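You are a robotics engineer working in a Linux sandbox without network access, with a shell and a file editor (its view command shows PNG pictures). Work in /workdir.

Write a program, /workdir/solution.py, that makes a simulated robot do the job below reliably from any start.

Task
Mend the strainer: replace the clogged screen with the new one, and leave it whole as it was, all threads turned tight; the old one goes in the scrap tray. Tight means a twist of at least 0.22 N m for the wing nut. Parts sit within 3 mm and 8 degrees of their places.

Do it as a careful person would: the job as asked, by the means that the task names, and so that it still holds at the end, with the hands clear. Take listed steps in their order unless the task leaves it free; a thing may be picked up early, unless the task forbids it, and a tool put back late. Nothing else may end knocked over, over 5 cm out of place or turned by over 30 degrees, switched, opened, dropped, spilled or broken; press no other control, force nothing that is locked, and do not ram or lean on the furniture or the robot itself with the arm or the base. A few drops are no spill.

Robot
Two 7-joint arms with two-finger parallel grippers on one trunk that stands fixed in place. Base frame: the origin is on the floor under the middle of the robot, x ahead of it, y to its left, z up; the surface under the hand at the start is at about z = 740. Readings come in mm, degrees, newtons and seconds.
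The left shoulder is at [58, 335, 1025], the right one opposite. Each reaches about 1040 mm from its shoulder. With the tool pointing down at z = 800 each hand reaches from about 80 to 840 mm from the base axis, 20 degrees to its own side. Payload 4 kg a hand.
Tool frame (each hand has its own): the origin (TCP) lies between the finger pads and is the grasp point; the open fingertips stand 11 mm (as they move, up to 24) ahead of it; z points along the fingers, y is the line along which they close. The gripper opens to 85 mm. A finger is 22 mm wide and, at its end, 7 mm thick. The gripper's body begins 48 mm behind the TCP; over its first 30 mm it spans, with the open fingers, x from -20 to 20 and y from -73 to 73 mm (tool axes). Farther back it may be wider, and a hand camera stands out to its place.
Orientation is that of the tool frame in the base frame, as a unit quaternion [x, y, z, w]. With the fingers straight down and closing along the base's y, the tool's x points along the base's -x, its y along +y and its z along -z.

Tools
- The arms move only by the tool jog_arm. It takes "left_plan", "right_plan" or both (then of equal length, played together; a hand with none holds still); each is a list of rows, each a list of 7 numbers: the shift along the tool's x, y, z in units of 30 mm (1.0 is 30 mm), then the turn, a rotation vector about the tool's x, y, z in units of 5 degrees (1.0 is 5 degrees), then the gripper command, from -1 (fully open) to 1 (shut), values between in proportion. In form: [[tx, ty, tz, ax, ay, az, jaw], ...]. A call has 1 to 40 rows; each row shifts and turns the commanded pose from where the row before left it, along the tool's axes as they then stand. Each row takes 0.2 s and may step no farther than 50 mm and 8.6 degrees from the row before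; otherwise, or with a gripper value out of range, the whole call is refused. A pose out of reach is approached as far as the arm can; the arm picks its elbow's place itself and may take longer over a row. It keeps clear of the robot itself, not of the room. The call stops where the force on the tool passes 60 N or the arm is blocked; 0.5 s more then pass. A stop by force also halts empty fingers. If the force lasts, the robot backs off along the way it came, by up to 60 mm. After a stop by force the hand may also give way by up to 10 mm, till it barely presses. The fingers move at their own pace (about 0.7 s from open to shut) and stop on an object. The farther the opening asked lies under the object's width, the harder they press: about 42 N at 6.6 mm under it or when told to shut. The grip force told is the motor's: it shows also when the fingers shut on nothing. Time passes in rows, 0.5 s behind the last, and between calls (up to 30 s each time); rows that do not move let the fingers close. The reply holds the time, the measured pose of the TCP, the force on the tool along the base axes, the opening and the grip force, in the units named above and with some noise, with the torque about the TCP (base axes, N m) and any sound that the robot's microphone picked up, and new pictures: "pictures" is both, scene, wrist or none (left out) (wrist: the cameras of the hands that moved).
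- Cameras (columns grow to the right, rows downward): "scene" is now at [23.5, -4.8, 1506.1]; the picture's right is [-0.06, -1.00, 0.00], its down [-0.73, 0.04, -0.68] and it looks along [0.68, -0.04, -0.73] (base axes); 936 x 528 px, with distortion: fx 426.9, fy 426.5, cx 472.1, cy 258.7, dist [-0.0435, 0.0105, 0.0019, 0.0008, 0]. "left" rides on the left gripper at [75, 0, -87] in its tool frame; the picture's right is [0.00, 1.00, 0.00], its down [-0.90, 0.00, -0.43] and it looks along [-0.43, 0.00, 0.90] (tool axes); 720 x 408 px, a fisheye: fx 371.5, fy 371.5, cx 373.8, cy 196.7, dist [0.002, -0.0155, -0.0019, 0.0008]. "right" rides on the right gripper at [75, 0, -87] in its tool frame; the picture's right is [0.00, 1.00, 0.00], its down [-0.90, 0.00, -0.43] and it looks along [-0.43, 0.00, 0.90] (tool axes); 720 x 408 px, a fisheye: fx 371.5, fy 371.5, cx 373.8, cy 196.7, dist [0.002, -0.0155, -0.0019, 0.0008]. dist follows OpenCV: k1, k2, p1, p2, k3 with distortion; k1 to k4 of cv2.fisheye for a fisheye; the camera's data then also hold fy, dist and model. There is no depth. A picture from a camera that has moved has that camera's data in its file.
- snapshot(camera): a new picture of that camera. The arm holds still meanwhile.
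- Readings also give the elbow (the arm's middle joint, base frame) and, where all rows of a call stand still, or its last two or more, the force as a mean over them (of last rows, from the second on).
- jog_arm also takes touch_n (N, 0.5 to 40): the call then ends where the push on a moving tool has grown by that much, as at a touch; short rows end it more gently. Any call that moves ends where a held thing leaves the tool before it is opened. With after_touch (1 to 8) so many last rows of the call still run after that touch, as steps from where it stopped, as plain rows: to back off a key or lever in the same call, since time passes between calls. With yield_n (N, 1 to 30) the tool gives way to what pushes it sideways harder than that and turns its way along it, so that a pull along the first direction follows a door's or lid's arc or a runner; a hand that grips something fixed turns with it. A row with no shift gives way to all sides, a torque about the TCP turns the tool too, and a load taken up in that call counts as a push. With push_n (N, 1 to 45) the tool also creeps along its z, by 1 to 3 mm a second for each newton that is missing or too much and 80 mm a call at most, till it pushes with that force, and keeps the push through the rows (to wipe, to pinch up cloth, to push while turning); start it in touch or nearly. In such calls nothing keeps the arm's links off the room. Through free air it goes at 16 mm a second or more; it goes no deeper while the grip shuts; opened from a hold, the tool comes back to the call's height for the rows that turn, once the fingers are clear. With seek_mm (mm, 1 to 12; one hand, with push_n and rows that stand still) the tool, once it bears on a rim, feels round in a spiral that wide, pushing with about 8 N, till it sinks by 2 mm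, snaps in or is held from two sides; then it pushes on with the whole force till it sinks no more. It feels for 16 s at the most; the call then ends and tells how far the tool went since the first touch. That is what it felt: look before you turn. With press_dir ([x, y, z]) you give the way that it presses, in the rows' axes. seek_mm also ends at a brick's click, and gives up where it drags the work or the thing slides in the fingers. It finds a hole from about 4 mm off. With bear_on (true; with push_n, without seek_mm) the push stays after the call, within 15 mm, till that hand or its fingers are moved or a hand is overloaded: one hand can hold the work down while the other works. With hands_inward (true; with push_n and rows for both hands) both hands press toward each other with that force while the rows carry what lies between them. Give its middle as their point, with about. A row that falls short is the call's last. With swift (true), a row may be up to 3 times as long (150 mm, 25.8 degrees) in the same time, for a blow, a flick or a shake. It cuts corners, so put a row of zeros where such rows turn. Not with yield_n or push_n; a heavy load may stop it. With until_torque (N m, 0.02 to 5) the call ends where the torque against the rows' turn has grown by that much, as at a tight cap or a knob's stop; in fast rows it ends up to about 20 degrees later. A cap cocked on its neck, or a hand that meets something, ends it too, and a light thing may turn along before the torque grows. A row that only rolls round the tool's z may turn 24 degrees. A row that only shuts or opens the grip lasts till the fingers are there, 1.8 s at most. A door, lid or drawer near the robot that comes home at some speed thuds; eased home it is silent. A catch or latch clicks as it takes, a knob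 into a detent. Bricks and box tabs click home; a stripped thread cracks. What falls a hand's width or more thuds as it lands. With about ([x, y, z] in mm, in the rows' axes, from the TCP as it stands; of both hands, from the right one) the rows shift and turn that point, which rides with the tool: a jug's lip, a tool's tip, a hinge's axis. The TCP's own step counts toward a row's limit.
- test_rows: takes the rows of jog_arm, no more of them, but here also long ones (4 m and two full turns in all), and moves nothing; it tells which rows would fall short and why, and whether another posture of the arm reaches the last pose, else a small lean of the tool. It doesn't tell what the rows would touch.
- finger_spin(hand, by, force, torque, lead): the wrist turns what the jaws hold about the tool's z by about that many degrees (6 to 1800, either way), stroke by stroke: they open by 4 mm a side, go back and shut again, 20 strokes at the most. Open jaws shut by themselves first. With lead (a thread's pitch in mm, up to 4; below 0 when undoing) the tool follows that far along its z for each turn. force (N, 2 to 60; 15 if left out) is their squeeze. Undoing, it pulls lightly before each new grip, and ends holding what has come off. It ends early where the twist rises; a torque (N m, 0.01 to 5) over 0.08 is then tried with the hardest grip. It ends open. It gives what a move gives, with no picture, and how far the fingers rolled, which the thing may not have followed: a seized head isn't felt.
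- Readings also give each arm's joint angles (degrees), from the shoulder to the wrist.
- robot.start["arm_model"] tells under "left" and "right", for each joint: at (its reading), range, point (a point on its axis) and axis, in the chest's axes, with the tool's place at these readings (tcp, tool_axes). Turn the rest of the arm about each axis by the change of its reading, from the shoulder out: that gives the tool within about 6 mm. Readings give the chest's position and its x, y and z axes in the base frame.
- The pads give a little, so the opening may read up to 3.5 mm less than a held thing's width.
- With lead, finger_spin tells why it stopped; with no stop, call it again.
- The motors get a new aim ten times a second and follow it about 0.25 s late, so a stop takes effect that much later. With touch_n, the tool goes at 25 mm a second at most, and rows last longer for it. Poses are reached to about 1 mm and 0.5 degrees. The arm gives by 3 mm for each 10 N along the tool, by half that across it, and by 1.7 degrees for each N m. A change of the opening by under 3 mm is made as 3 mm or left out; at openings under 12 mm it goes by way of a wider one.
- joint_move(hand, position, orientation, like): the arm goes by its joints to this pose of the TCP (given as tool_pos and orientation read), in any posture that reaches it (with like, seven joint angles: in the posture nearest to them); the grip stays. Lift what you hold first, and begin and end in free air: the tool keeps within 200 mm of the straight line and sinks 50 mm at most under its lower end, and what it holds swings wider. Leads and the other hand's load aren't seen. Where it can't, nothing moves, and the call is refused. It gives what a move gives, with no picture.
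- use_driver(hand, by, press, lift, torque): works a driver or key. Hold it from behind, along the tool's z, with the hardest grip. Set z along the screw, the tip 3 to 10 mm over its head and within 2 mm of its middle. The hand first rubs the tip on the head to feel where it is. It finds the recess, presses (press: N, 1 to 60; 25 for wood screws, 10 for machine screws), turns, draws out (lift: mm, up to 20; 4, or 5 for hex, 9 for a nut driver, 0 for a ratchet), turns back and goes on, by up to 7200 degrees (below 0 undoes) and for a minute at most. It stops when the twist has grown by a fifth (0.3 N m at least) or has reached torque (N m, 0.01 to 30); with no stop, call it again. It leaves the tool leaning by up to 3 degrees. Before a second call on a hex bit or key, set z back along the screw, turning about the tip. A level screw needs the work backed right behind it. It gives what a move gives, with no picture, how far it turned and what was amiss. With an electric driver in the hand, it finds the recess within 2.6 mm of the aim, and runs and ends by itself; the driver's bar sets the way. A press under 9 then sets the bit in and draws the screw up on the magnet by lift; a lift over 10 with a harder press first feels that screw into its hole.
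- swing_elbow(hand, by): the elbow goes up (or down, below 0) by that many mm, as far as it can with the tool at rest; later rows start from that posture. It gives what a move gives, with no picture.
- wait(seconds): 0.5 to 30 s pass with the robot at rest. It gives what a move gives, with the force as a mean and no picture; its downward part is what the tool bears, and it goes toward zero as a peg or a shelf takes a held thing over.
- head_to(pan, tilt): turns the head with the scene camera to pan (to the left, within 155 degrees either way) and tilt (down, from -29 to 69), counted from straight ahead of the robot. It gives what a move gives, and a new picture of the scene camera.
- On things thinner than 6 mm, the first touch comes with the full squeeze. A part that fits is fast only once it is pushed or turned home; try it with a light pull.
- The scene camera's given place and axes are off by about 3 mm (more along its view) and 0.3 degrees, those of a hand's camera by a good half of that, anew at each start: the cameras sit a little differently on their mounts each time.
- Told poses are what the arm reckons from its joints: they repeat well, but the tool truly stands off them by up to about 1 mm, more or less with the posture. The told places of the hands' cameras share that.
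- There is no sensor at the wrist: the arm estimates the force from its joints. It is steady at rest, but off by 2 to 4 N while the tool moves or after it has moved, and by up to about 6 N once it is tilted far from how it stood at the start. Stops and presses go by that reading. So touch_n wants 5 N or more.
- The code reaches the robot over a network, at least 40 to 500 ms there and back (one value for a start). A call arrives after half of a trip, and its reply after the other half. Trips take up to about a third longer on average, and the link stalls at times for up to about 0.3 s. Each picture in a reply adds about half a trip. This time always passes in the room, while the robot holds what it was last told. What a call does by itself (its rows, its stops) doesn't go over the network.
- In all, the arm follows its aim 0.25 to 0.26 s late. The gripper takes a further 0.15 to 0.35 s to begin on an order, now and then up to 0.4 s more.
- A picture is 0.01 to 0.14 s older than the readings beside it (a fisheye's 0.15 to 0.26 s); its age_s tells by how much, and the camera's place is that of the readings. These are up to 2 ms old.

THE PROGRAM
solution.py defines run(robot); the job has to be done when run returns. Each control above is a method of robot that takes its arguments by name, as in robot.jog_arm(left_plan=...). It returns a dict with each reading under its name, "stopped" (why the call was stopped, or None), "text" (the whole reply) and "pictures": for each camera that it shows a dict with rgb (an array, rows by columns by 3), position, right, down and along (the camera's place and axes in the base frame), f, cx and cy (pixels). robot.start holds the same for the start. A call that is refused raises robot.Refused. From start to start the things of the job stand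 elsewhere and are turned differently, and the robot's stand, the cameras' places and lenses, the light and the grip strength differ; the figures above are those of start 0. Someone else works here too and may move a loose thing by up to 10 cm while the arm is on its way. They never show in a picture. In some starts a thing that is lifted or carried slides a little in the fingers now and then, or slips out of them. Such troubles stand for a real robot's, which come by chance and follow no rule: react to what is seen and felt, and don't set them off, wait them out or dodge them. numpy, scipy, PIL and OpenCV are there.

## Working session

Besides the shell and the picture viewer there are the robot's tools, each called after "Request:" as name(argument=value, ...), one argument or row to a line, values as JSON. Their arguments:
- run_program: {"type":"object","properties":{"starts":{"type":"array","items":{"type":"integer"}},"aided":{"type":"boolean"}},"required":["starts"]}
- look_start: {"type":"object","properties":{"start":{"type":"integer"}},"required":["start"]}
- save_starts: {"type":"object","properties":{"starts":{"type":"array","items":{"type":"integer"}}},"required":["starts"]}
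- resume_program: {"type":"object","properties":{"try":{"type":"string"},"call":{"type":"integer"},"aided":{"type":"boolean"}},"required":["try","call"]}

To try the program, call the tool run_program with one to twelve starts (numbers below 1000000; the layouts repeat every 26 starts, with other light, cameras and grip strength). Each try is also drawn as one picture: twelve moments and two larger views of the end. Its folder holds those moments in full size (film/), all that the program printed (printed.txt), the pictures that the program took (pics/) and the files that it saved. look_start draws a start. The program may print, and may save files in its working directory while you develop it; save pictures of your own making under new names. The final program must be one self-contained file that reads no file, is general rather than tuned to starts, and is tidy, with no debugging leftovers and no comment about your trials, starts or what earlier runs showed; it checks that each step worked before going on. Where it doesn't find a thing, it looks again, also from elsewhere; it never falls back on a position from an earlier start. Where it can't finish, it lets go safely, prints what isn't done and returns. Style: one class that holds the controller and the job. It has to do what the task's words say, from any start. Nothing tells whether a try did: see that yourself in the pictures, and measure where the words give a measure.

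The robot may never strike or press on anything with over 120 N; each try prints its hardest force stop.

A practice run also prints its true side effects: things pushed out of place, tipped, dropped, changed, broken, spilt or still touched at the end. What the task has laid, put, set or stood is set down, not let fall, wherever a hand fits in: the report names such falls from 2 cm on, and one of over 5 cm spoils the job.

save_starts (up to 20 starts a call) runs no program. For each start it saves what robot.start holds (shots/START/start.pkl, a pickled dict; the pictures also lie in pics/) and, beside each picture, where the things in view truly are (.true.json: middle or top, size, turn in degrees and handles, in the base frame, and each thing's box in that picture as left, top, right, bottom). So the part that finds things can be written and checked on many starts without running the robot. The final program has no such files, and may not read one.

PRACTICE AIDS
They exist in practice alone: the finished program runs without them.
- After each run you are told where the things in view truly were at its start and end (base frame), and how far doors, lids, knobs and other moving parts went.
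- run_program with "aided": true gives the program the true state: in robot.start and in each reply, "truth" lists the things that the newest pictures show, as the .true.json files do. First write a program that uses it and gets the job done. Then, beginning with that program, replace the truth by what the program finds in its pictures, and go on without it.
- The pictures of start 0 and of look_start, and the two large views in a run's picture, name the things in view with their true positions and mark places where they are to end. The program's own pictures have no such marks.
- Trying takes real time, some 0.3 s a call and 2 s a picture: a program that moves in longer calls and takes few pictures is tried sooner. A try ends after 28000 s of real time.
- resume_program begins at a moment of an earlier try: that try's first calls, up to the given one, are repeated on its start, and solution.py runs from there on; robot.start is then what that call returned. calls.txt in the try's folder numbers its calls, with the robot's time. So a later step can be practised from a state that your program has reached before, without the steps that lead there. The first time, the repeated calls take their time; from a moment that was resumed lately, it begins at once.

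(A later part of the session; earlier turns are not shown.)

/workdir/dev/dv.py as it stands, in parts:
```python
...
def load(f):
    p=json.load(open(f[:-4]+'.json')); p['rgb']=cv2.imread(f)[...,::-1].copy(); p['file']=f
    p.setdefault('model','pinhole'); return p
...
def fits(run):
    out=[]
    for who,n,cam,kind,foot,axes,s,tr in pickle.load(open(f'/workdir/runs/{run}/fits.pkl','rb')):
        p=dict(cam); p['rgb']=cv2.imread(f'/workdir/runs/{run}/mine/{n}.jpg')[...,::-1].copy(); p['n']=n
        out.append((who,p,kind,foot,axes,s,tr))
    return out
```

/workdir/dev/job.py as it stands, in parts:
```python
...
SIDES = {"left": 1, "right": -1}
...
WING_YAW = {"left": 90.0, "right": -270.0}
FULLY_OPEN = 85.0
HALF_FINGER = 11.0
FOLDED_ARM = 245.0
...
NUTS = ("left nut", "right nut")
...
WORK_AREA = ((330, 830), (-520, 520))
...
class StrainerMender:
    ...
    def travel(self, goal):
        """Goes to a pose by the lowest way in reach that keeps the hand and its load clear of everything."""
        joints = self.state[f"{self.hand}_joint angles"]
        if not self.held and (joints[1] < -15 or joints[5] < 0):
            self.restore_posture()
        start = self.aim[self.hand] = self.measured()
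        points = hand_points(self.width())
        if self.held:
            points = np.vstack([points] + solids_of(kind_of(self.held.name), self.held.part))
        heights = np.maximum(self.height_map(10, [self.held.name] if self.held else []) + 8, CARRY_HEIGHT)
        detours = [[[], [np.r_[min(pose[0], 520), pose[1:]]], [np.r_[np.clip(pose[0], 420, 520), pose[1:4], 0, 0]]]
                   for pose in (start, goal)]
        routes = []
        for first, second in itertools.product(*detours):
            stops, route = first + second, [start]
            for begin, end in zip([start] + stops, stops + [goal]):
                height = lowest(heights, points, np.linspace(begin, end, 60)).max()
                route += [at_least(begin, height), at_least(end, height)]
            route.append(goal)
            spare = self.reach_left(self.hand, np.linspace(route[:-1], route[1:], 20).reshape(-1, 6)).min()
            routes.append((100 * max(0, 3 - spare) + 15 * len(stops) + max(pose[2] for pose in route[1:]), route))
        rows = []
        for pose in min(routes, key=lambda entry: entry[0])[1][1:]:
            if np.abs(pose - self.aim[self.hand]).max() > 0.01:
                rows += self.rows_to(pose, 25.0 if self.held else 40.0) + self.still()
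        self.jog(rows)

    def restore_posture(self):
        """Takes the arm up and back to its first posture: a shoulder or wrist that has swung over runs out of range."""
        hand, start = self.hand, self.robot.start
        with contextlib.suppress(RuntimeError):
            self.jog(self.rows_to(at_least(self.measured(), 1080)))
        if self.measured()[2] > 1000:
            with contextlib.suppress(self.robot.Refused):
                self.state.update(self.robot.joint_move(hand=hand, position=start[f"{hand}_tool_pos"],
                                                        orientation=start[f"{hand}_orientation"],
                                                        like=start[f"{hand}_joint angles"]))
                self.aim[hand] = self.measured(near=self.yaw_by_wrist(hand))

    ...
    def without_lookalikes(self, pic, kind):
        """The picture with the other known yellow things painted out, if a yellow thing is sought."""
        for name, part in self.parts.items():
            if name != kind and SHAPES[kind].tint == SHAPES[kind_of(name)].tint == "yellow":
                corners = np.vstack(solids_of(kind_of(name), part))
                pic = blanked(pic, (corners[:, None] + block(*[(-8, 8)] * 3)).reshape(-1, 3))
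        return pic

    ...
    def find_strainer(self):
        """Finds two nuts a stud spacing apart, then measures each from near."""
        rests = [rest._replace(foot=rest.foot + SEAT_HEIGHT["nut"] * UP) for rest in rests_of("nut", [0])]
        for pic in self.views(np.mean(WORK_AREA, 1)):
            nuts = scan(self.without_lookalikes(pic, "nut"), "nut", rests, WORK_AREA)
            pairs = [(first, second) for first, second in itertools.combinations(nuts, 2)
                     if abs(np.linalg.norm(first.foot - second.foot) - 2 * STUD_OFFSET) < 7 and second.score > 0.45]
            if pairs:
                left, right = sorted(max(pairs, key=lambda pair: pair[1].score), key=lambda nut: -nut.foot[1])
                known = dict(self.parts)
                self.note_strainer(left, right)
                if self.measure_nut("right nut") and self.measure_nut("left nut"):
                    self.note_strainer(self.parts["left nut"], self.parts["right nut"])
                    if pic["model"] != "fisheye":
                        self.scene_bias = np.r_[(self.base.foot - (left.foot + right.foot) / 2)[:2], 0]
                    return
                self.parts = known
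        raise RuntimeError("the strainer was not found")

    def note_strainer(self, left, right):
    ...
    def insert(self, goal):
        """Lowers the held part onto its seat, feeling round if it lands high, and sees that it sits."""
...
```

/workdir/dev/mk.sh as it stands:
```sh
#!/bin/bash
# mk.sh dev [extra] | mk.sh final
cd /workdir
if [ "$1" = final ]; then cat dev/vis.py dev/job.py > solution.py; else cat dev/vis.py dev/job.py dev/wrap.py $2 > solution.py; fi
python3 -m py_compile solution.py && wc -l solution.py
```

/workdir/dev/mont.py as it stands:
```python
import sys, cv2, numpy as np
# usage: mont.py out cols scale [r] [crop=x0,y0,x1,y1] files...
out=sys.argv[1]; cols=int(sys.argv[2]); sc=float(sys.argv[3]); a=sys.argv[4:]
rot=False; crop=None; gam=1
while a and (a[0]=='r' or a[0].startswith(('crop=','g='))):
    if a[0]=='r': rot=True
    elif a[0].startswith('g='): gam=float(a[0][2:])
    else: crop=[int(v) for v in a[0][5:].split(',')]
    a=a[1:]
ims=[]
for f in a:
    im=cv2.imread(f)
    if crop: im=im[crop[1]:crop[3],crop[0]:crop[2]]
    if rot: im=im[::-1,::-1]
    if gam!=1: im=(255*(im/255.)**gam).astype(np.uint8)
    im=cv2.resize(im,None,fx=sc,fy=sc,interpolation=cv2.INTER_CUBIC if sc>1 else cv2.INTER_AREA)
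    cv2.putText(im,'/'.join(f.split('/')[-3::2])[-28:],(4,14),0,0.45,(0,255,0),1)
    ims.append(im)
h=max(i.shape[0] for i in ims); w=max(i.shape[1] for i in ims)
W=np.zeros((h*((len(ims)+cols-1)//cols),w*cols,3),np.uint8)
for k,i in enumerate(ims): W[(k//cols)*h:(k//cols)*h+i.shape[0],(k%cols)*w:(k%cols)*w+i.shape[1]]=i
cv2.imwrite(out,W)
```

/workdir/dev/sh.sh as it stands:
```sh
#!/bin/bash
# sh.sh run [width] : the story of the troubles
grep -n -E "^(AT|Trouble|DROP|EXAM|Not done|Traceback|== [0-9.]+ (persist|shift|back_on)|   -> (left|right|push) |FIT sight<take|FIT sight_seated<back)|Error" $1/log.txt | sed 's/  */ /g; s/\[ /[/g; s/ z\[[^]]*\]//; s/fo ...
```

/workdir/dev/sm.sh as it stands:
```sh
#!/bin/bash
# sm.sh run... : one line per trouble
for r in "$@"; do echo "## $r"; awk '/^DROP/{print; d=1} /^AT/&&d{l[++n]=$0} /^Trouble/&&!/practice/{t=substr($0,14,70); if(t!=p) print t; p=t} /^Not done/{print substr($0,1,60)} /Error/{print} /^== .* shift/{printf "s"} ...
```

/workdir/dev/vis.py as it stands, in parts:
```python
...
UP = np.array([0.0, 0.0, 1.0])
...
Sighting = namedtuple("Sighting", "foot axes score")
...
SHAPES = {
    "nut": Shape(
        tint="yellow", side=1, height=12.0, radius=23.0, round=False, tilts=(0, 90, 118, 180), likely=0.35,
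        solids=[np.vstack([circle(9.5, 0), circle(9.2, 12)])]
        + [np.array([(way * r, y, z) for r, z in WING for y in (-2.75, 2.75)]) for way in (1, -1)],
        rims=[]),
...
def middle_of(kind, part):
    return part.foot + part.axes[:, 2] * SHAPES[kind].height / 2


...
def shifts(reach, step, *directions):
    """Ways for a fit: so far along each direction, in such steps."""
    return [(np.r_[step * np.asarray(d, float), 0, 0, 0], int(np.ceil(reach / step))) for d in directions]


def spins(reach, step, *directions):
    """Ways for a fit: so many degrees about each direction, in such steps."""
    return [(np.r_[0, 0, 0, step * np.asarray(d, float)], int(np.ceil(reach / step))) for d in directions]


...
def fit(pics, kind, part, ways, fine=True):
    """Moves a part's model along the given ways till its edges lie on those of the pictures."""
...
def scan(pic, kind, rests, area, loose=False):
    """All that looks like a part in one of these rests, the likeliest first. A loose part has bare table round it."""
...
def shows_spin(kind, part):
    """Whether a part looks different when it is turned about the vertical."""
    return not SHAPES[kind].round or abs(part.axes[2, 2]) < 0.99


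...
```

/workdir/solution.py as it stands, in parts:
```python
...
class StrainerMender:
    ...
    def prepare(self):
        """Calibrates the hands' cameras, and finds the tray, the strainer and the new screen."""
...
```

View /workdir/v/a.png

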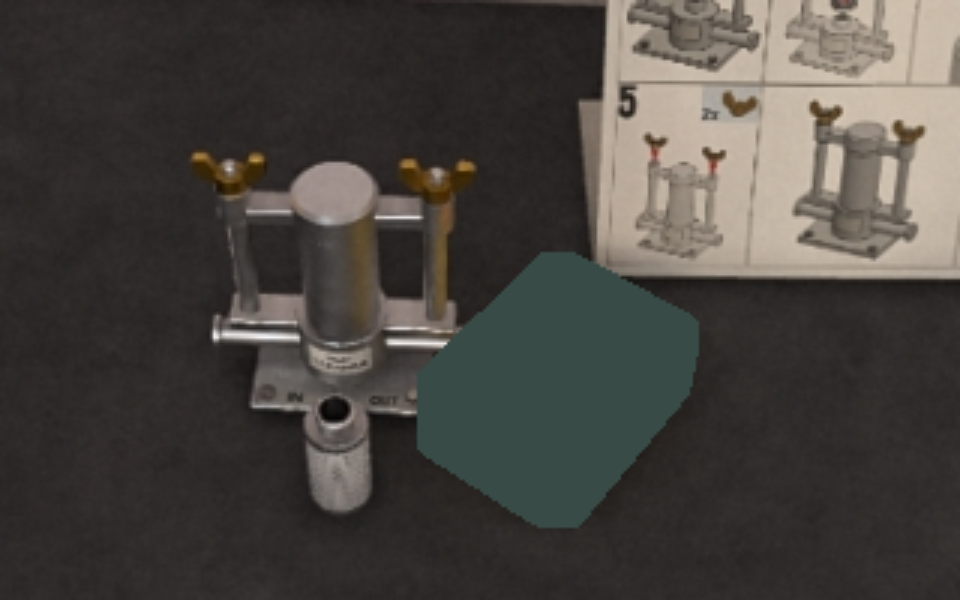

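```bash
cd /workdir; cp solution.py dev/final_034.py; cat > dev/e15.py <<'E'
def _test(m):
    print('EXP', m.state['left_joint angles'], m.state['right_joint angles'])
    m.prepare()
E
dev/mk.sh dev dev/e15.py; python3 - <<'E'
import pickle,glob,numpy as np
for f in sorted(glob.glob('/workdir/shots/*/start.pkl'))[:26]:
    s=pickle.load(open(f,'rb')); print(f.split('/')[-2],[np.array(s[h+'_joint angles']).round().astype(int).tolist() for h in('left','right')],[np.array(s[h+'_tool_pos']).round().astype(int).tolist() for h in('left','right')])
E
```

```text
1538 solution.py
0 [[-23, 13, -54, 76, 10, 96, 151], [-18, 16, -54, 78, 13, 92, 146]] [[408, 212, 1160], [418, -189, 1134]]
1 [[9, 17, -26, 71, 7, 94, 147], [32, 8, -4, 72, 1, 101, 144]] [[438, 140, 1139], [357, -119, 1191]]
10 [[-8, 13, -38, 78, 8, 92, 151], [-2, 13, -33, 74, 7, 94, 150]] [[419, 190, 1139], [424, -178, 1149]]
11 [[20, 23, -19, 73, 7, 86, 142], [63, -6, 33, 82, 3, 103, 151]] [[453, 79, 1082], [310, -213, 1206]]
12 [[-2, 17, -38, 74, 10, 93, 145], [-48, 22, -90, 84, 22, 96, 140]] [[433, 155, 1136], [389, -247, 1142]]
13 [[37, 0, 8, 77, 0, 103, 152], [9, 20, -30, 71, 10, 91, 142]] [[329, 182, 1207], [445, -118, 1121]]
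14 [[10, 14, -20, 72, 5, 94, 151], [32, 8, -5, 73, 1, 99, 143]] [[431, 161, 1149], [359, -113, 1180]]
15 [[-26, 11, -53, 79, 8, 94, 154], [37, 10, -2, 74, 0, 96, 142]] [[401, 225, 1156], [366, -90, 1163]]
16 [[31, 7, -5, 78, 0, 95, 145], [-14, 13, -45, 75, 9, 96, 151]] [[356, 123, 1162], [415, -200, 1158]]
17 [[32, 1, 2, 76, 0, 102, 151], [-2, 16, -37, 77, 9, 90, 146]] [[333, 175, 1204], [431, -162, 1121]]
18 [[15, 20, -23, 69, 8, 92, 144], [-6, 12, -35, 74, 7, 97, 153]] [[447, 106, 1126], [416, -196, 1165]]
19 [[-27, 17, -64, 83, 15, 89, 144], [-3, 19, -42, 81, 13, 84, 142]] [[412, 204, 1115], [437, -144, 1081]]
2 [[34, 10, -4, 77, 1, 94, 142], [-25, 12, -55, 74, 10, 99, 152]] [[364, 97, 1151], [403, -222, 1178]]
20 [[125, -30, 75, 91, 29, 97, 131], [19, 22, -20, 69, 7, 90, 142]] [[386, 251, 1125], [451, -90, 1111]]
21 [[-20, 16, -56, 79, 13, 92, 146], [0, 15, -34, 77, 8, 90, 148]] [[416, 196, 1136], [430, -164, 1124]]
22 [[-1, 15, -35, 75, 9, 92, 148], [33, 5, 0, 76, 0, 100, 147]] [[430, 163, 1135], [348, -142, 1188]]
23 [[110, -29, 76, 81, 29, 104, 152], [23, 22, -15, 67, 6, 92, 143]] [[404, 364, 1168], [453, -80, 1118]]
24 [[-27, 7, -47, 85, 5, 90, 160], [2, 19, -36, 72, 11, 93, 143]] [[390, 243, 1134], [439, -137, 1132]]
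25 [[27, 6, -8, 80, 1, 94, 145], [31, 1, 1, 80, 0, 99, 150]] [[354, 127, 1156], [337, -167, 1185]]
3 [[-17, 6, -35, 85, 3, 90, 162], [34, 8, -2, 76, 0, 96, 144]] [[391, 242, 1136], [358, -116, 1166]]
4 [[5, 18, -32, 72, 9, 93, 145], [-13, 12, -44, 76, 9, 94, 151]] [[438, 141, 1136], [414, -200, 1153]]
5 [[-35, 12, -64, 84, 11, 91, 151], [13, 18, -24, 71, 7, 92, 145]] [[398, 230, 1134], [443, -121, 1126]]
6 [[-2, 5, -18, 80, 2, 95, 164], [37, 9, -1, 77, 0, 93, 143]] [[391, 242, 1165], [363, -97, 1148]]
7 [[-1, 3, -14, 76, 1, 101, 167], [34, 7, -1, 80, 0, 93, 145]] [[379, 261, 1196], [357, -120, 1151]]
8 [[31, 9, -6, 74, 1, 97, 143], [-33, 16, -68, 80, 14, 94, 147]] [[360, 107, 1172], [404, -220, 1147]]
9 [[46, -5, 19, 81, 2, 104, 153], [6, 18, -31, 72, 9, 93, 144]] [[307, 217, 1212], [440, -135, 1131]]
```

Request:
run_program(
  starts=[150],
  aided=true,
)

```text
start 150: the program ran to its end; ended at 35 s after 20 calls; force stops 0; side effects: none; picture: runs/035_start150/film.png
truly, at the start (base frame, mm): new screen middle [520.0, 83.0, 783.0], turned 142.0 degrees; strainer housing middle [630.0, 90.0, 847.0], turned -90.0 degrees; wing nut middle [630.0, 152.0, 914.0], turned -90.0 degrees; wing nut middle [630.0, 28.0, 914.0], turned -90.0 degrees; scrap tray top [598.0, -56.0, 744.0], turned -35.0 degrees
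truly, at the end (base frame, mm): new screen middle [520.0, 83.0, 783.0], turned 142.0 degrees; strainer housing middle [630.0, 90.0, 847.0], turned -90.0 degrees; wing nut middle [630.0, 152.0, 914.0], turned -90.0 degrees; wing nut middle [630.0, 28.0, 914.0], turned -90.0 degrees; scrap tray top [598.0, -56.0, 744.0], turned -35.0 degrees; scrap tray middle [598.0, -56.0, 757.0], turned -35.0 degrees
Traceback (most recent call last):
RuntimeError: a pose was out of reach
```

```bash
cd /workdir; grep -E "EXP|#" runs/035_start150/log.txt | grep -v "^AT" | sed 's/  */ /g; s/\[ /[/g; s/F=\[[^]]*\] Tz=[^ ]* //' | cut -c1-300
```

```text
EXP [127.7, -30.5, 71.0, 81.9, 30.1, 106.7, 130.0] [39.0, 11.5, -0.1, 75.6, 0.0, 92.7, 140.9]
 #1 5.8 travel<park r12 [379.6 -479.5 1080. -0.1 0.1 0.1] d=[-0.4 0.5 0. -0.1] w=85.2 g=0.1 J=[-79, 42, -105, 92, 41, 98, 156] 
 #2 6.5 calibrate<g l1 [383.1 255.2 1173.8 -0.1 -0. 0.1] d=[-0.1 0. 0. 0. ] w=85.2 g=0.0 J=[127, -30, 71, 81, 30, 106, 130] 
 #3 7.3 restore_posture<travel l1 [383.2 255.2 1173.8 -0.1 -0. 0.1] d=[0.1 0. 0. 0. ] w=85.2 g=0.1 J=[127, -30, 71, 81, 30, 106, 130] 
 #4 JOINT_MOVE [127.7, -30.5, 71.0, 81.9, 30.1, 106.7, 130.0] None
 #5 9.9 travel<calibrate l6 [399.8 299.5 999.6 -0.1 -14.8 -0.1] d=[-0.2 -0.5 -0.4 -0.1] w=85.2 g=0.1 J=[133, -48, 87, 96, 37, 96, 128] 
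 #7 11.4 restore_posture<travel l3 [399.1 298.9 1080.4 -0.1 -14.6 -0.1] d=[-0.7 -0.6 0.4 0. ] w=85.2 g=0.0 J=[133, -42, 84, 86, 32, 106, 132] 
 #8 JOINT_MOVE [127.5, -30.1, 71.4, 81.7, 29.8, 106.6, 130.5] None
 #9 14.9 travel<park l8 [379.5 480. 1078.8 0.2 0.2 -0.2] d=[-0.5 0. -1.2 0.2] w=85.2 g=0.1 J=[100, -51, 62, 95, 46, 106, 146] 
 #10 15.7 calibrate<g r1 [379.7 -479.2 1080.1 -0.1 0.1 0. ] d=[-0.3 0.8 0.1 -0.1] w=85.2 g=0.0 J=[-79, 42, -105, 92, 41, 98, 156] 
 #11 17.5 travel<calibrate r6 [399. -300.2 999.9 0.2 -15.1 0.1] d=[-1. -0.2 -0.1 0.2] w=85.2 g=0.1 J=[-41, 44, -84, 93, 33, 93, 133] 
 #14 21.5 travel<park r6 [380.7 -479.3 1080.8 0. -0.1 -0.1] d=[0.7 0.7 0.8 0. ] w=85.2 g=0.1 J=[-79, 41, -104, 92, 40, 98, 157] 
 #17 28.9 measure_nut<find_strainer l1 [379.5 479.4 1079.1 0.2 0.2 -0.1] d=[-0.5 -0.6 -0.9 0.2] w=54.4 g=0.1 J=[100, -51, 62, 95, 46, 106, 146] 
 #18 29.7 restore_posture<travel l1 [379.7 478.5 1079. 0.2 0.2 -0.1] d=[0.2 -0.9 -1. 0. ] w=54.4 g=0.1 J=[101, -51, 62, 95, 46, 106, 146] 
 #19 JOINT_MOVE [128.1, -30.7, 70.9, 81.7, 30.4, 107.0, 129.5] None
 #20 34.6 travel<measure_nut l13 [566.6 92.1 1050.3 65.1 -0.4 -0. ] d=[-70.5 62.1 46.9 -24.9] w=54.4 g=0.0 J=[175, -54, 94, 57, 56, 104, 59] ['left hand out of reach, approached as far as the arm can: row 9 (row 9: joint 1 at its end (1 is at the shoulder); short by 11.0 mm and 2.0 degrees)']
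```

```bash
cd /workdir; python3 - <<'E'
def rep(a,b):
    global s
    assert s.count(a)==1,(a,s.count(a))
    s=s.replace(a,b)
s=open('dev/job.py').read()
rep('''FULLY_OPEN = 85.0
''','''ELBOW_UP = [-15.0, 15.0, -45.0, 77.0, 10.0, 95.0, 150.0]
FULLY_OPEN = 85.0
''')
rep('(joints[1] < -15 or joints[5] < 0)','min(joints[1], joints[5]) < 0')
rep('''        """Takes the arm up and back to its first posture: a shoulder or wrist that has swung over runs out of range."""
        hand, start = self.hand, self.robot.start
''','''        """Takes the arm up and into its usual posture: a shoulder or wrist that has swung over runs out of range."""
        hand = self.hand
''')
rep('''                self.state.update(self.robot.joint_move(hand=hand, position=start[f"{hand}_tool_pos"],
                                                        orientation=start[f"{hand}_orientation"],
                                                        like=start[f"{hand}_joint angles"]))
''','''                self.state.update(self.robot.joint_move(hand=hand, position=[410, 200 * SIDES[hand], 1140],
                                                        orientation=[0, 1, 0, 0], like=ELBOW_UP))
''')
rep('''            nuts = scan(self.without_lookalikes(pic, "nut"), "nut", rests, WORK_AREA)
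''','''            self.parts = {name: part for name, part in self.parts.items() if name not in NUTS}
            nuts = scan(self.without_lookalikes(pic, "nut"), "nut", rests, WORK_AREA)
''')
rep('''                known = dict(self.parts)
''','')
rep('''                    return
                self.parts = known
''','''                    return
''')
open('dev/job.py','w').write(s)
E
dev/mk.sh dev
```

```text
1534 solution.py
```

Request:
run_program(
  starts=[147,148,150,151,152,154,155,156,157,158,159,160],
  aided=true,
)

```text
start 147: the program ran to its end; ended at 1256 s after 559 calls; force stops 0; side effects: none; picture: runs/036_start147/film.png
truly, at the start (base frame, mm): new screen middle [505.0, 130.0, 783.0], turned -58.0 degrees; strainer housing middle [630.0, 40.0, 847.0], turned -90.0 degrees; wing nut middle [630.0, 102.0, 914.0], turned -90.0 degrees; wing nut middle [630.0, -22.0, 914.0], turned -90.0 degrees; scrap tray top [680.0, -220.0, 744.0], turned -90.0 degrees
truly, at the end (base frame, mm): strainer housing middle [631.0, 39.0, 847.0], turned -90.0 degrees; wing nut middle [630.0, 102.0, 914.0], turned -116.0 degrees; wing nut middle [630.0, -22.0, 914.0], turned -119.0 degrees; clogged screen middle [680.0, -221.0, 787.0], turned -90.0 degrees; scrap tray top [680.0, -220.0, 744.0], turned -90.0 degrees

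start 148: the program ran to its end; ended at 1143 s after 544 calls; force stops 0; side effects: none; picture: runs/036_start148/film.png
truly, at the start (base frame, mm): new screen middle [600.0, -6.0, 783.0], turned -61.0 degrees; strainer housing middle [680.0, -60.0, 847.0], turned -90.0 degrees; wing nut middle [680.0, 2.0, 914.0], turned -90.0 degrees; wing nut middle [680.0, -122.0, 914.0], turned -90.0 degrees; scrap tray top [730.0, -320.0, 744.0], turned -90.0 degrees
truly, at the end (base frame, mm): strainer housing middle [680.0, -60.0, 847.0], turned -90.0 degrees; wing nut middle [680.0, 2.0, 914.0], turned 54.0 degrees; wing nut middle [680.0, -122.0, 914.0], turned -124.0 degrees; clogged screen middle [730.0, -321.0, 787.0], turned -90.0 degrees; scrap tray top [730.0, -320.0, 744.0], turned -90.0 degrees

start 150: the program ran to its end; ended at 1095 s after 557 calls; force stops 0; side effects: none; picture: runs/036_start150/film.png
truly, at the start (base frame, mm): new screen middle [520.0, 83.0, 783.0], turned 142.0 degrees; strainer housing middle [630.0, 90.0, 847.0], turned -90.0 degrees; wing nut middle [630.0, 152.0, 914.0], turned -90.0 degrees; wing nut middle [630.0, 28.0, 914.0], turned -90.0 degrees; scrap tray top [598.0, -56.0, 744.0], turned -35.0 degrees
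truly, at the end (base frame, mm): strainer housing middle [631.0, 90.0, 847.0], turned -90.0 degrees; wing nut middle [630.0, 152.0, 914.0], turned 59.0 degrees; wing nut middle [630.0, 28.0, 914.0], turned -118.0 degrees; clogged screen middle [599.0, -55.0, 787.0], turned -95.0 degrees; scrap tray top [598.0, -56.0, 744.0], turned -35.0 degrees
Trouble with the left nut: the fingers did not get round it.

start 151: the program ran to its end; ended at 1207 s after 541 calls; force stops 0; side effects: none; picture: runs/036_start151/film.png
truly, at the start (base frame, mm): new screen middle [589.0, 233.0, 783.0], turned -140.0 degrees; strainer housing middle [680.0, 90.0, 847.0], turned -90.0 degrees; wing nut middle [680.0, 152.0, 914.0], turned -90.0 degrees; wing nut middle [680.0, 28.0, 914.0], turned -90.0 degrees; scrap tray top [694.0, -70.0, 744.0], turned -20.0 degrees; scrap tray middle [694.0, -70.0, 757.0], turned -20.0 degrees
truly, at the end (base frame, mm): strainer housing middle [679.0, 89.0, 847.0], turned -90.0 degrees; wing nut middle [680.0, 152.0, 914.0], turned -121.0 degrees; wing nut middle [680.0, 28.0, 914.0], turned -120.0 degrees; clogged screen middle [694.0, -71.0, 787.0], turned -64.0 degrees; scrap tray top [694.0, -70.0, 744.0], turned -20.0 degrees

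start 152: the program ran to its end; ended at 1306 s after 589 calls; force stops 0; side effects: none; picture: runs/036_start152/film.png
truly, at the start (base frame, mm): new screen middle [741.0, 102.0, 783.0], turned -164.0 degrees; strainer housing middle [630.0, -10.0, 847.0], turned -90.0 degrees; wing nut middle [630.0, 52.0, 914.0], turned -90.0 degrees; wing nut middle [630.0, -72.0, 914.0], turned -90.0 degrees; scrap tray top [680.0, -270.0, 744.0], turned -90.0 degrees
truly, at the end (base frame, mm): strainer housing middle [631.0, -10.0, 847.0], turned -90.0 degrees; wing nut middle [630.0, 52.0, 914.0], turned 61.0 degrees; wing nut middle [630.0, -72.0, 914.0], turned -116.0 degrees; clogged screen middle [679.0, -272.0, 787.0], turned -90.0 degrees; scrap tray top [680.0, -270.0, 744.0], turned -90.0 degrees
Trouble with the left nut: stopped in row 8 (left hand): the held thing left the tool; the
Trouble with the new screen: it is not seen in the fingers.

start 154: the program ran to its end; ended at 1096 s after 541 calls; force stops 0; side effects: none; picture: runs/036_start154/film.png
truly, at the start (base frame, mm): new screen middle [642.0, 323.0, 783.0], turned -91.0 degrees; strainer housing middle [680.0, 140.0, 847.0], turned -90.0 degrees; wing nut middle [680.0, 202.0, 914.0], turned -90.0 degrees; wing nut middle [680.0, 78.0, 914.0], turned -90.0 degrees; scrap tray top [730.0, -120.0, 744.0], turned -90.0 degrees
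truly, at the end (base frame, mm): strainer housing middle [681.0, 140.0, 847.0], turned -90.0 degrees; wing nut middle [680.0, 202.0, 914.0], turned -120.0 degrees; wing nut middle [680.0, 78.0, 914.0], turned -121.0 degrees; clogged screen middle [732.0, -121.0, 787.0], turned -59.0 degrees; scrap tray top [730.0, -120.0, 744.0], turned -90.0 degrees

start 155: the program ran to its end; ended at 1101 s after 564 calls; force stops 0; side effects: none; picture: runs/036_start155/film.png
truly, at the start (base frame, mm): new screen middle [518.0, 64.0, 783.0], turned -42.0 degrees; strainer housing middle [630.0, -10.0, 847.0], turned -90.0 degrees; wing nut middle [630.0, 52.0, 914.0], turned -90.0 degrees; wing nut middle [630.0, -72.0, 914.0], turned -90.0 degrees; scrap tray top [680.0, -270.0, 744.0], turned -90.0 degrees
truly, at the end (base frame, mm): strainer housing middle [630.0, -11.0, 847.0], turned -90.0 degrees; wing nut middle [630.0, 52.0, 914.0], turned -117.0 degrees; wing nut middle [630.0, -72.0, 914.0], turned -119.0 degrees; clogged screen middle [680.0, -271.0, 787.0], turned -90.0 degrees; scrap tray top [680.0, -270.0, 744.0], turned -90.0 degrees

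start 156: the program ran to its end; ended at 1612 s after 691 calls; force stops 0; side effects: none; picture: runs/036_start156/film.png
truly, at the start (base frame, mm): new screen middle [575.0, 32.0, 783.0], turned 59.0 degrees; strainer housing middle [680.0, 40.0, 847.0], turned -90.0 degrees; wing nut middle [680.0, 102.0, 914.0], turned -90.0 degrees; wing nut middle [680.0, -22.0, 914.0], turned -90.0 degrees; scrap tray top [730.0, -220.0, 744.0], turned -90.0 degrees
truly, at the end (base frame, mm): strainer housing middle [680.0, 40.0, 847.0], turned -90.0 degrees; wing nut middle [680.0, 102.0, 914.0], turned -122.0 degrees; wing nut middle [680.0, -22.0, 914.0], turned -120.0 degrees; clogged screen middle [730.0, -221.0, 787.0], turned -90.0 degrees; scrap tray top [730.0, -220.0, 744.0], turned -90.0 degrees
Trouble with the ring: the fingers did not get round it.
Trouble with the housing: it is not seen in the fingers.
Trouble with the right nut: stopped in row 6 (right hand): the held thing left the tool; t

start 157: the program ran to its end; ended at 1188 s after 558 calls; force stops 0; side effects: none; picture: runs/036_start157/film.png
truly, at the start (base frame, mm): new screen middle [502.0, 215.0, 783.0], turned 39.0 degrees; strainer housing middle [630.0, -10.0, 847.0], turned -90.0 degrees; wing nut middle [630.0, 52.0, 914.0], turned -90.0 degrees; wing nut middle [630.0, -72.0, 914.0], turned -90.0 degrees; scrap tray top [684.0, -151.0, 744.0], turned -163.0 degrees
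truly, at the end (base frame, mm): strainer housing middle [630.0, -11.0, 847.0], turned -90.0 degrees; wing nut middle [630.0, 52.0, 914.0], turned -114.0 degrees; wing nut middle [630.0, -72.0, 914.0], turned -123.0 degrees; clogged screen middle [683.0, -150.0, 787.0], turned -92.0 degrees; scrap tray top [684.0, -151.0, 744.0], turned -163.0 degrees

start 158: the program ran to its end; ended at 1085 s after 548 calls; force stops 0; side effects: none; picture: runs/036_start158/film.png
truly, at the start (base frame, mm): new screen middle [509.0, 27.0, 783.0], turned -159.0 degrees; strainer housing middle [630.0, -10.0, 847.0], turned -90.0 degrees; wing nut middle [630.0, 52.0, 914.0], turned -90.0 degrees; wing nut middle [630.0, -72.0, 914.0], turned -90.0 degrees; scrap tray top [680.0, -270.0, 744.0], turned -90.0 degrees
truly, at the end (base frame, mm): strainer housing middle [630.0, -10.0, 847.0], turned -90.0 degrees; wing nut middle [630.0, 52.0, 914.0], turned -120.0 degrees; wing nut middle [630.0, -72.0, 914.0], turned -121.0 degrees; clogged screen middle [679.0, -271.0, 787.0], turned -90.0 degrees; scrap tray top [680.0, -270.0, 744.0], turned -90.0 degrees

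start 159: the program ran to its end; ended at 1114 s after 535 calls; force stops 0; side effects: none; picture: runs/036_start159/film.png
truly, at the start (base frame, mm): new screen middle [755.0, 168.0, 783.0], turned -163.0 degrees; strainer housing middle [680.0, 40.0, 847.0], turned -90.0 degrees; wing nut middle [680.0, 102.0, 914.0], turned -90.0 degrees; wing nut middle [680.0, -22.0, 914.0], turned -90.0 degrees; scrap tray top [641.0, -110.0, 744.0], turned -39.0 degrees; scrap tray middle [641.0, -110.0, 757.0], turned -39.0 degrees
truly, at the end (base frame, mm): strainer housing middle [681.0, 40.0, 847.0], turned -90.0 degrees; wing nut middle [680.0, 102.0, 914.0], turned -120.0 degrees; wing nut middle [680.0, -22.0, 914.0], turned -116.0 degrees; clogged screen middle [642.0, -108.0, 787.0], turned -69.0 degrees; scrap tray top [641.0, -110.0, 744.0], turned -39.0 degrees

start 160: the program ran to its end; ended at 1285 s after 584 calls; force stops 0; side effects: none; picture: runs/036_start160/film.png
truly, at the start (base frame, mm): new screen middle [529.0, 127.0, 783.0], turned -125.0 degrees; strainer housing middle [630.0, -10.0, 847.0], turned -90.0 degrees; wing nut middle [630.0, 52.0, 914.0], turned -90.0 degrees; wing nut middle [630.0, -72.0, 914.0], turned -90.0 degrees; scrap tray top [680.0, -270.0, 744.0], turned -90.0 degrees
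truly, at the end (base frame, mm): strainer housing middle [631.0, -10.0, 847.0], turned -90.0 degrees; wing nut middle [630.0, 52.0, 914.0], turned -121.0 degrees; wing nut middle [630.0, -72.0, 914.0], turned -120.0 degrees; clogged screen middle [681.0, -270.0, 787.0], turned -90.0 degrees; scrap tray top [680.0, -270.0, 744.0], turned -90.0 degrees
Trouble with the housing: it is not seen in the fingers.
```

```bash
cd /workdir; dev/sm.sh runs/036_*
```

```text
## runs/036_start147

## runs/036_start148

## runs/036_start150
the left nut: the fingers did not get round it.;

## runs/036_start151

## runs/036_start152
the left nut: stopped in row 8 left hand: the held thing left the to;the new screen: it is not seen in the fingers.;

## runs/036_start154

## runs/036_start155

## runs/036_start156
the ring: the fingers did not get round it.;the housing: it is not seen in the fingers.;sthe right nut: stopped in row 6 right hand: the held thing left the ;ss

## runs/036_start157

## runs/036_start158

## runs/036_start159

## runs/036_start160
the housing: it is not seen in the fingers.;
```

```bash
cd /workdir; c(){ sed 's/ J=\[[^]]*\]//; s/  */ /g; s/\[ /[/g; s/Tz=[^ ]* //' | cut -c1-${1:-200}; }; for r in 150 156; do echo "### $r"; grep -B7 -m1 "^Trouble.*round it" runs/036_start$r/log.txt | c; done; for r in 152 156 160; do echo "### $r"; grep -B9 -A1 -m1 "^Trouble.*seen in the fingers" runs/036_start$r/log.txt | c; done
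```

```text
### 150
 #321 643.4 settle<take l25 [529.7 252.4 766. 102.8 -0. 0. ] d=[-0.8 0.7 -0.4 0. ] F=[-0.8, 0.2, 2.0] w=54.4 g=0.1 
 #322 644.4 settle<take l2 [530.7 252.3 766.1 102.8 -0. 0. ] d=[0.2 0.6 -0.3 0. ] F=[-0.1, -1.1, 1.2] w=54.4 g=0.0 
 #323 645.3 settle<take l2 [531. 251.1 766.1 102.8 -0. 0. ] d=[0.5 -0.6 -0.3 0. ] F=[0.2, -0.5, 0.8] w=54.4 g=0.1 
 #324 646.3 settle<take l2 [530.9 251.1 766.1 102.8 -0. 0. ] d=[0.4 -0.6 -0.3 0. ] F=[0.2, -0.4, 0.8] w=54.4 g=0.1 
AT #325 wing nut [609.0, 219.0, 752.0] yaw -95.0 tilt 0
FIT sight<take pic64 nut 0.02 foot=[528.6 250.4 740. ] d=[-1.9 -1.3 0. ] hd=-92.2 tilt=0 mid=[528.6 250.4 746. ] T=[609.0, 219.0, 752.0] z[740.0, 764.0] yaw -95.0 tilt 0
!! take the fingers did not get round it
Trouble with the left nut: the fingers did not get round it.
### 156
 #287 650.2 travel<take l13 [460.4 90.9 885.5 90.4 -4.7 0.2] d=[-0.1 -0. -0.3 0.1] F=[0.3, 0.1, -0.9] w=56.0 g=0.0 
FIT sight<take pic55 ring 0.81 foot=[460.7 89.5 740. ] d=[0.1 0.3 0. ] hd=90.3 tilt=0 mid=[460.7 89.5 744.5] T=[461.0, 91.0, 744.0] z[740.0, 749.0] yaw -90.0 tilt 0
 #289 651.6 take<g l2 [460.4 91.2 885.8 90.4 -4.8 0.1] d=[-0.2 0. 0. 0.1] F=[0.2, 0.0, -0.7] w=56.0 g=0.1 
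 #290 657.5 settle<take l26 [461.1 91. 764.8 90.4 -4.8 0.1] d=[0.5 -0.2 0.2 0.1] F=[0.4, -2.1, 1.4] w=56.0 g=0.2 
AT #291 screen gasket [469.0, 143.0, 744.0] yaw -90.0 tilt 0
FIT sight<take pic56 ring 0.02 foot=[459.2 92.2 740. ] d=[-1.5 2.7 0. ] hd=90.3 tilt=0 mid=[459.2 92.2 744.5] T=[469.0, 143.0, 744.0] z[740.0, 749.0] yaw -90.0 tilt 0
!! take the fingers did not get round it
Trouble with the ring: the fingers did not get round it.
### 152
 #274 634.5 settle<take l2 [740.7 102. 810.5 135.2 -9.9 -0. ] d=[0.2 -0.3 -0.1 0.2] F=[0.2, 0.5, 1.1] w=60.8 g=0.1 
 #275 636.7 take<g l2 [740.6 102. 810.5 135.2 -9.9 -0. ] d=[0.1 -0.3 -0.1 0.2] F=[0.2, 0.5, 1.1] w=38.7 g=26.9 
 #276 638.4 lift<take l5 [741.2 101.7 833. 135.2 -9.9 -0. ] d=[0.7 -0.6 0.4 0.2] F=[0.8, 0.5, -0.2] w=38.7 g=0.2 
== 638.4 bring
 #277 641.7 travel<bring l13 [628.6 -8.6 931. 120.3 -9.9 -0.1] d=[-1. 0.8 -1. -0.3] F=[0.6, 0.6, -0.1] w=38.4 g=27.6 
== 641.7 insert
AT #278 new screen [629.0, -8.0, 882.0] yaw -176.0 tilt 1
FIT measure_held<insert pic55 new screen 0.13 foot=[629.1 -9.6 870.1] d=[-0.3 -0.2 9.6] hd=-14.9 tilt=0 mid=[629. -9.7 913.6] T=[629.0, -8.0, 882.0] z[838.0, 926.0] yaw -176.0 tilt 1
!! insert it is not seen in the fingers
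Trouble with the new screen: it is not seen in the fingers.
== 641.7 let_go
### 156
FIT sight<take pic65 housing 0.46 foot=[550.2 349.2 740. ] d=[-0.3 0.9 0. ] hd=89.7 tilt=0 mid=[550.2 349.2 795. ] T=[550.0, 350.0, 795.0] z[740.0, 850.0] yaw -90.0 tilt 0
 #330 733.6 take<g l2 [550.3 348.7 838.2 89.8 -20. -0.2] d=[-0.1 0.3 0. 0.1] F=[-0.7, -1.5, -1.0] w=53.5 g=34.4 
 #331 738.1 lift<take l19 [550.2 348.1 932.1 89.8 -20. -0.2] d=[-0.2 -0.3 -0.1 -0. ] F=[0.8, -3.9, -6.6] w=53.5 g=34.3 
== 738.1 bring
 #332 743.8 travel<bring l25 [681. 38.2 1004.8 90.2 -20.3 -0.1] d=[0.2 -0.2 0.6 -0.1] F=[-0.1, -1.6, -5.6] w=54.0 g=35.0 
== 743.8 insert
AT #333 strainer housing [681.0, 41.0, 956.0] yaw -93.0 tilt 0
FIT measure_held<insert pic66 housing 0.19 foot=[679.2 38.3 894.4] d=[-1.4 0. -12.2] hd=87.2 tilt=0 mid=[679.3 38.5 949.4] T=[681.0, 41.0, 956.0] z[900.0, 1012.0] yaw -93.0 tilt 0
!! insert it is not seen in the fingers
Trouble with the housing: it is not seen in the fingers.
== 743.8 let_go
### 160
 #309 674.2 settle<take l2 [549.9 308.5 838.1 89.9 -20.1 0.2] d=[-0.2 0.3 -0.1 -0.1] F=[-0.9, -1.6, -0.5] w=85.3 g=0.1 
 #310 676.5 take<g l2 [550.2 308.6 838.4 89.9 -20.1 0.2] d=[0.1 0.4 0.2 -0.1] F=[-1.1, -1.4, 0.1] w=54.0 g=39.9 
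 #311 681.8 lift<take l19 [550.2 307.8 930.8 89.9 -20.1 0.2] d=[0.1 -0.4 -1.4 -0.1] F=[-1.5, -1.2, -6.2] w=54.0 g=39.7 
== 681.8 bring
 #312 687.3 travel<bring l23 [630.2 -11.4 1004. 89.9 -20. -0.1] d=[0.3 -0.2 -0.4 -0.2] F=[-3.2, -2.4, -4.9] w=54.0 g=39.9 
== 687.3 insert
AT #313 strainer housing [631.0, -7.0, 956.0] yaw -90.0 tilt 0
FIT measure_held<insert pic61 housing 0.15 foot=[629.6 -11.6 904.1] d=[-1.1 0. -1.5] hd=91.6 tilt=0 mid=[629.3 -11.8 959.1] T=[631.0, -7.0, 956.0] z[900.0, 1011.0] yaw -90.0 tilt 0
!! insert it is not seen in the fingers
Trouble with the housing: it is not seen in the fingers.
== 687.3 let_go
```

```bash
cd /workdir; c(){ sed 's/ J=\[[^]]*\]//; s/  */ /g; s/\[ /[/g; s/Tz=[^ ]* //' | cut -c1-${1:-170}; }; grep -A16 -m1 "^Trouble.*seen in the fingers" runs/036_start156/log.txt | c;  dev/sh.sh runs/036_start156 150 | sed -n '/not seen in the fingers/,$p' | head -14; grep -A14 -m1 "^Trouble.*seen in the fingers" runs/036_start152/log.txt | c; python3 dev/mont.py v/a.png 3 0.6 runs/036_start152/mine/55.jpg runs/036_start156/mine/66.jpg runs/036_start160/mine/61.jpg
```

```text
Trouble with the housing: it is not seen in the fingers.
== 743.8 let_go
== 743.8 free_spot housing
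 -> [429.9 28.8 740.1]
== 743.8 bring
 #334 747.6 travel<bring l14 [430.1 28.1 962.4 90.4 -19.9 0.2] d=[-0.2 -0.1 0.4 0.1] F=[-0.5, -3.4, -5.3] w=54.0 g=34.7 
== 747.6 lay
 #335 748.7 lower<<genexpr> l2 [430.2 28.2 962.6 90.4 -19.9 0.2] d=[-0. -0.5 0.6 0. ] F=[-0.5, -3.3, -5.4] w=54.0 g=34.2 
 #336 751.4 settle<<genexpr> l24 [430.5 28.2 908.4 90.4 -19.9 0.1] d=[0.3 -0.5 60.1 0. ] F=[-0.7, -0.9, -0.2] w=43.1 g=0.7 ['stopped in row 12 (left hand): the held thing
!! lay stopped in row 12 (left hand): the held thing left the tool; the commanded pose is now the measured one
 #337 753.3 let_go<g l1 [430.2 28.3 908.6 90.4 -19.9 0.1] d=[-0.3 0.1 0.2 0. ] F=[-0.7, -0.8, 0.1] w=85.1 g=0.2 
 #338 754.8 let_go<g l4 [430.1 28.5 938.7 90.4 -19.9 0.1] d=[-0.4 0.3 0.3 0. ] F=[0.0, 0.0, -0.8] w=85.1 g=0.1 
== 754.8 search housing
== 754.8 back_on_seat housing
 #339 755.6 back_on_seat<g l1 [430. 28.5 938.4 90.4 -19.9 0.1] d=[-0.5 0.3 0. 0. ] F=[-0.1, -0.2, -0.8] w=85.1 g=0.1 
 #340 757.1 restore_posture<back_on_seat l4 [429.6 28.8 1080.2 90.4 -19.9 0.1] d=[-0.4 0.3 0.2 0. ] F=[2.1, -2.2, -0.9] w=85.1 g=0.0 
 #341 JOINT_MOVE [-15.3, 12.1, -45.6, 79.4, 8.8, 92.0, 150.4] None
439:Trouble with the housing: it is not seen in the fingers.
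452:== 754.8 back_on_seat housing
457:AT #343 strainer housing [366, 48, 766] yaw -108 tilt 89
458:FIT sight_seated<back_on_seat pic67 housing 0.07 d=[-0.3 0. -9. ] hd=96.3 tilt=0 mid=[680. 39. 862.] T=[366, 48, 766] yaw -108 tilt 89
473:EXAM housing 0.54 [364.6 47.1 766.7] t87 h-108 T=[366, 48, 766] yaw -108 tilt 89
474:== 834.8 shift housing
480: -> right 47.5 [360.6 48.5 774. -18.3 10. 0. ] [429.6 28.6 740.3] 1 [-48.3 -77.1 0. ]
501:AT #369 strainer housing [430, 29, 795] yaw -127 tilt 0
511:EXAM housing 0.63 [428.5 28.1 795. ] t0 h53 T=[430, 29, 795] yaw -127 tilt 0
517:FIT sight<take pic73 housing 0.69 d=[0.5 0.2 0. ] hd=52.9 tilt=0 mid=[429. 28.3 795. ] T=[430, 29, 795] yaw -127 tilt 0
523:FIT sight<take pic74 housing 0.44 d=[0.1 0.6 0. ] hd=52.5 tilt=0 mid=[429.1 29. 795. ] T=[430, 29, 795] yaw -127 tilt 0
532:AT #389 strainer housing [680, 41, 961] yaw -90 tilt 0
544:AT #400 strainer housing [680, 40, 847] yaw -90 tilt 0
547:== 966.3 persist fasten left nut
Trouble with the new screen: it is not seen in the fingers.
== 641.7 let_go
== 641.7 free_spot new screen
 -> [510. -290.3 740. ]
== 641.7 bring
 #279 646.5 travel<bring l19 [508.6 -282.8 932.1 120.7 -10.4 0. ] d=[-0.7 6.5 0.1 0.2] F=[0.7, 1.8, -0.1] w=38.4 g=28.4 ['left hand out of reach, approached as far as the
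!! bring a pose was out of reach
 #280 651.8 let_go<g l39 [509.8 -283. 832.9 120.6 -10.6 0. ] d=[1.2 -0.2 92.9 -0.1] F=[1.1, 0.0, 1.5] w=38.4 g=27.4 
 #281 653.1 let_go<g l1 [509.5 -281.8 832.8 120.6 -10.6 0. ] d=[-0.3 1.2 -0.1 0. ] F=[1.2, 0.9, 0.9] w=60.8 g=0.0 
 #282 654.6 let_go<g l4 [508.7 -282.5 863.4 120.6 -10.6 0. ] d=[-1.1 0.5 0.5 0. ] F=[-0.2, 0.8, 0.4] w=60.8 g=0.1 
== 654.6 search new screen
== 654.6 back_on_seat new screen
 #283 655.4 back_on_seat<g l1 [508.8 -282.4 863.1 120.6 -10.6 0. ] d=[-1. 0.6 0.2 0. ] F=[-0.3, 0.8, 0.4] w=60.8 g=0.1 
 #284 657.3 restore_posture<back_on_seat l6 [507.4 -280.9 947.1 120.7 -10.9 0. ] d=[-1.4 1.5 -132.9 0.1] F=[1.1, 0.5, 1.3] w=60.8 g=0.0 ['left hand out of reach, approach
 #285 661.0 travel<back_on_seat l12 [630.8 -10. 907.7 90. 0.2 0. ] d=[0.5 0.4 -0. 0. ] F=[-1.2, 0.3, 0.0] w=60.8 g=0.1 
```

View /workdir/v/a.png

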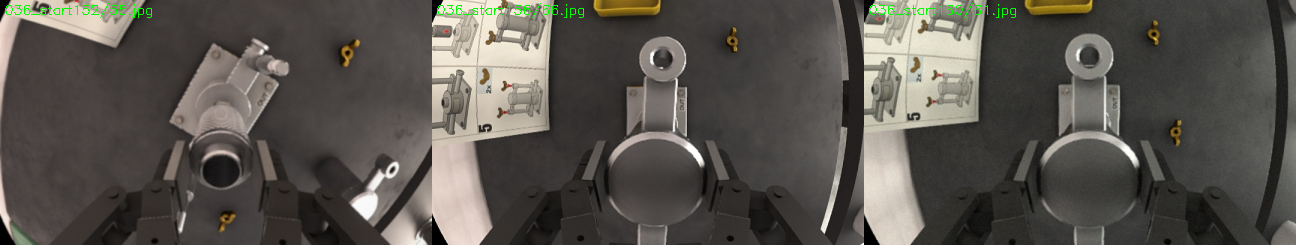

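```bash
cd /workdir; cat > dev/t_m.py <<'E'
import sys,glob; sys.path.insert(0,'/workdir/dev')
import dv
exec(open('/workdir/dev/t_p.py').read().split("if __name__")[0])
np.set_printoptions(precision=1)
from multiprocessing import Pool
TN={'nut':'wing nut','ring':'gasket','new screen':'new screen','housing':'housing'}
def one(run):
    out=[]
    try: F=pickle.load(open(f'/workdir/runs/{run}/fits.pkl','rb'))
    except Exception: return out
    for who,n,cam,kind,foot,axes,s,tr in F:
        if who!='measure_held': continue
        p=dict(cam); p['rgb']=cv2.imread(f'/workdir/runs/{run}/mine/{n}.jpg')[...,::-1].copy()
        part=Sighting(foot,axes,1); closing=np.array(p['right']); t0=time.time()
        ways=shifts(1,1,closing)+spins(6*shows_spin(kind,part),2,UP)
        a=fit([p],kind,part,shifts(10,1,UP)+ways)
        b=fit([p],kind,part._replace(foot=foot-10*UP),shifts(1.5*5,1.5,np.cross(UP,closing))+shifts(16,2,UP)+ways)
        T=[t for t in tr if TN[kind] in t['name'] and 'centre' in t]
        if not T: continue
        t=min(T,key=lambda t:np.linalg.norm(np.array(t['centre'])-foot)); c=np.array(t['centre'],float)-(6*UP if kind=='nut' else 0)
        out.append((run,n,kind,a.score,b.score,middle_of(kind,part)-c,middle_of(kind,a)-c,middle_of(kind,b)-c,t['tilt'],time.time()-t0))
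    return out
runs=[r.split('/')[-1] for r in sorted(glob.glob('/workdir/runs/0[23][5-9]_start*'))]
R=sum(Pool(4).map(one,runs),[])
for k in TN:
    Q=[r for r in R if r[2]==k]; d=np.array([r[4]-r[3] for r in Q]); print(k,len(Q),np.percentile(d*100,[10,50,90]),'a',np.percentile([r[3]*100 for r in Q],[5,50]),'t',np.mean([r[-1] for r in Q]).round(1))
for r in R:
    if r[4]-r[3]>0.06 or r[3]<SHAPES[r[2]].likely+0.05 or np.abs(r[6]).max()>3.5: print(r[0][4:],r[1],r[2],f'{r[3]:.2f} {r[4]:.2f}',*r[5:9])
E
nproc; timeout 570 python3 dev/t_m.py
```

```text
2
nut 49 [0.9 1.7 3.6] a [49.6 53.7] t 0.4
ring 31 [2.2 3.6 4.8] a [57.8 60.3] t 0.2
new screen 34 [0.2 2.  5.1] a [52.3 67.8] t 0.2
housing 25 [0.  0.5 4.4] a [23.1 42.6] t 1.1
start112 68 new screen 0.68 0.76 [-2.2 -1.3  3.3] [-2.5 -1.1 -0.1] [-0.6  1.1 -2.9] 0
start112 72 ring 0.62 0.68 [-2.8 -0.1 -0.6] [-2.7 -0.2 -1.1] [-0.5  1.1 -4.4] 1
start132 93 ring 0.60 0.66 [-0.7  1.2 -0.7] [-1.2  0.7 -0.9] [ 0.3 -0.8 -3.4] 180
start152 55 new screen 0.13 0.61 [ 0.3 -1.5 22. ] [ 0.  -1.7 31.6] [ 0.3 -1.5 -0.5] 1
start156 66 housing 0.19 0.45 [-0.2 -2.4  5.6] [-1.7 -2.5 -6.6] [-0.1 -0.5 -0.5] 0
start160 61 housing 0.15 0.43 [-0.7 -4.8  4.6] [-1.7 -4.8  3.1] [-0.4 -1.7 -1.3] 0
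```

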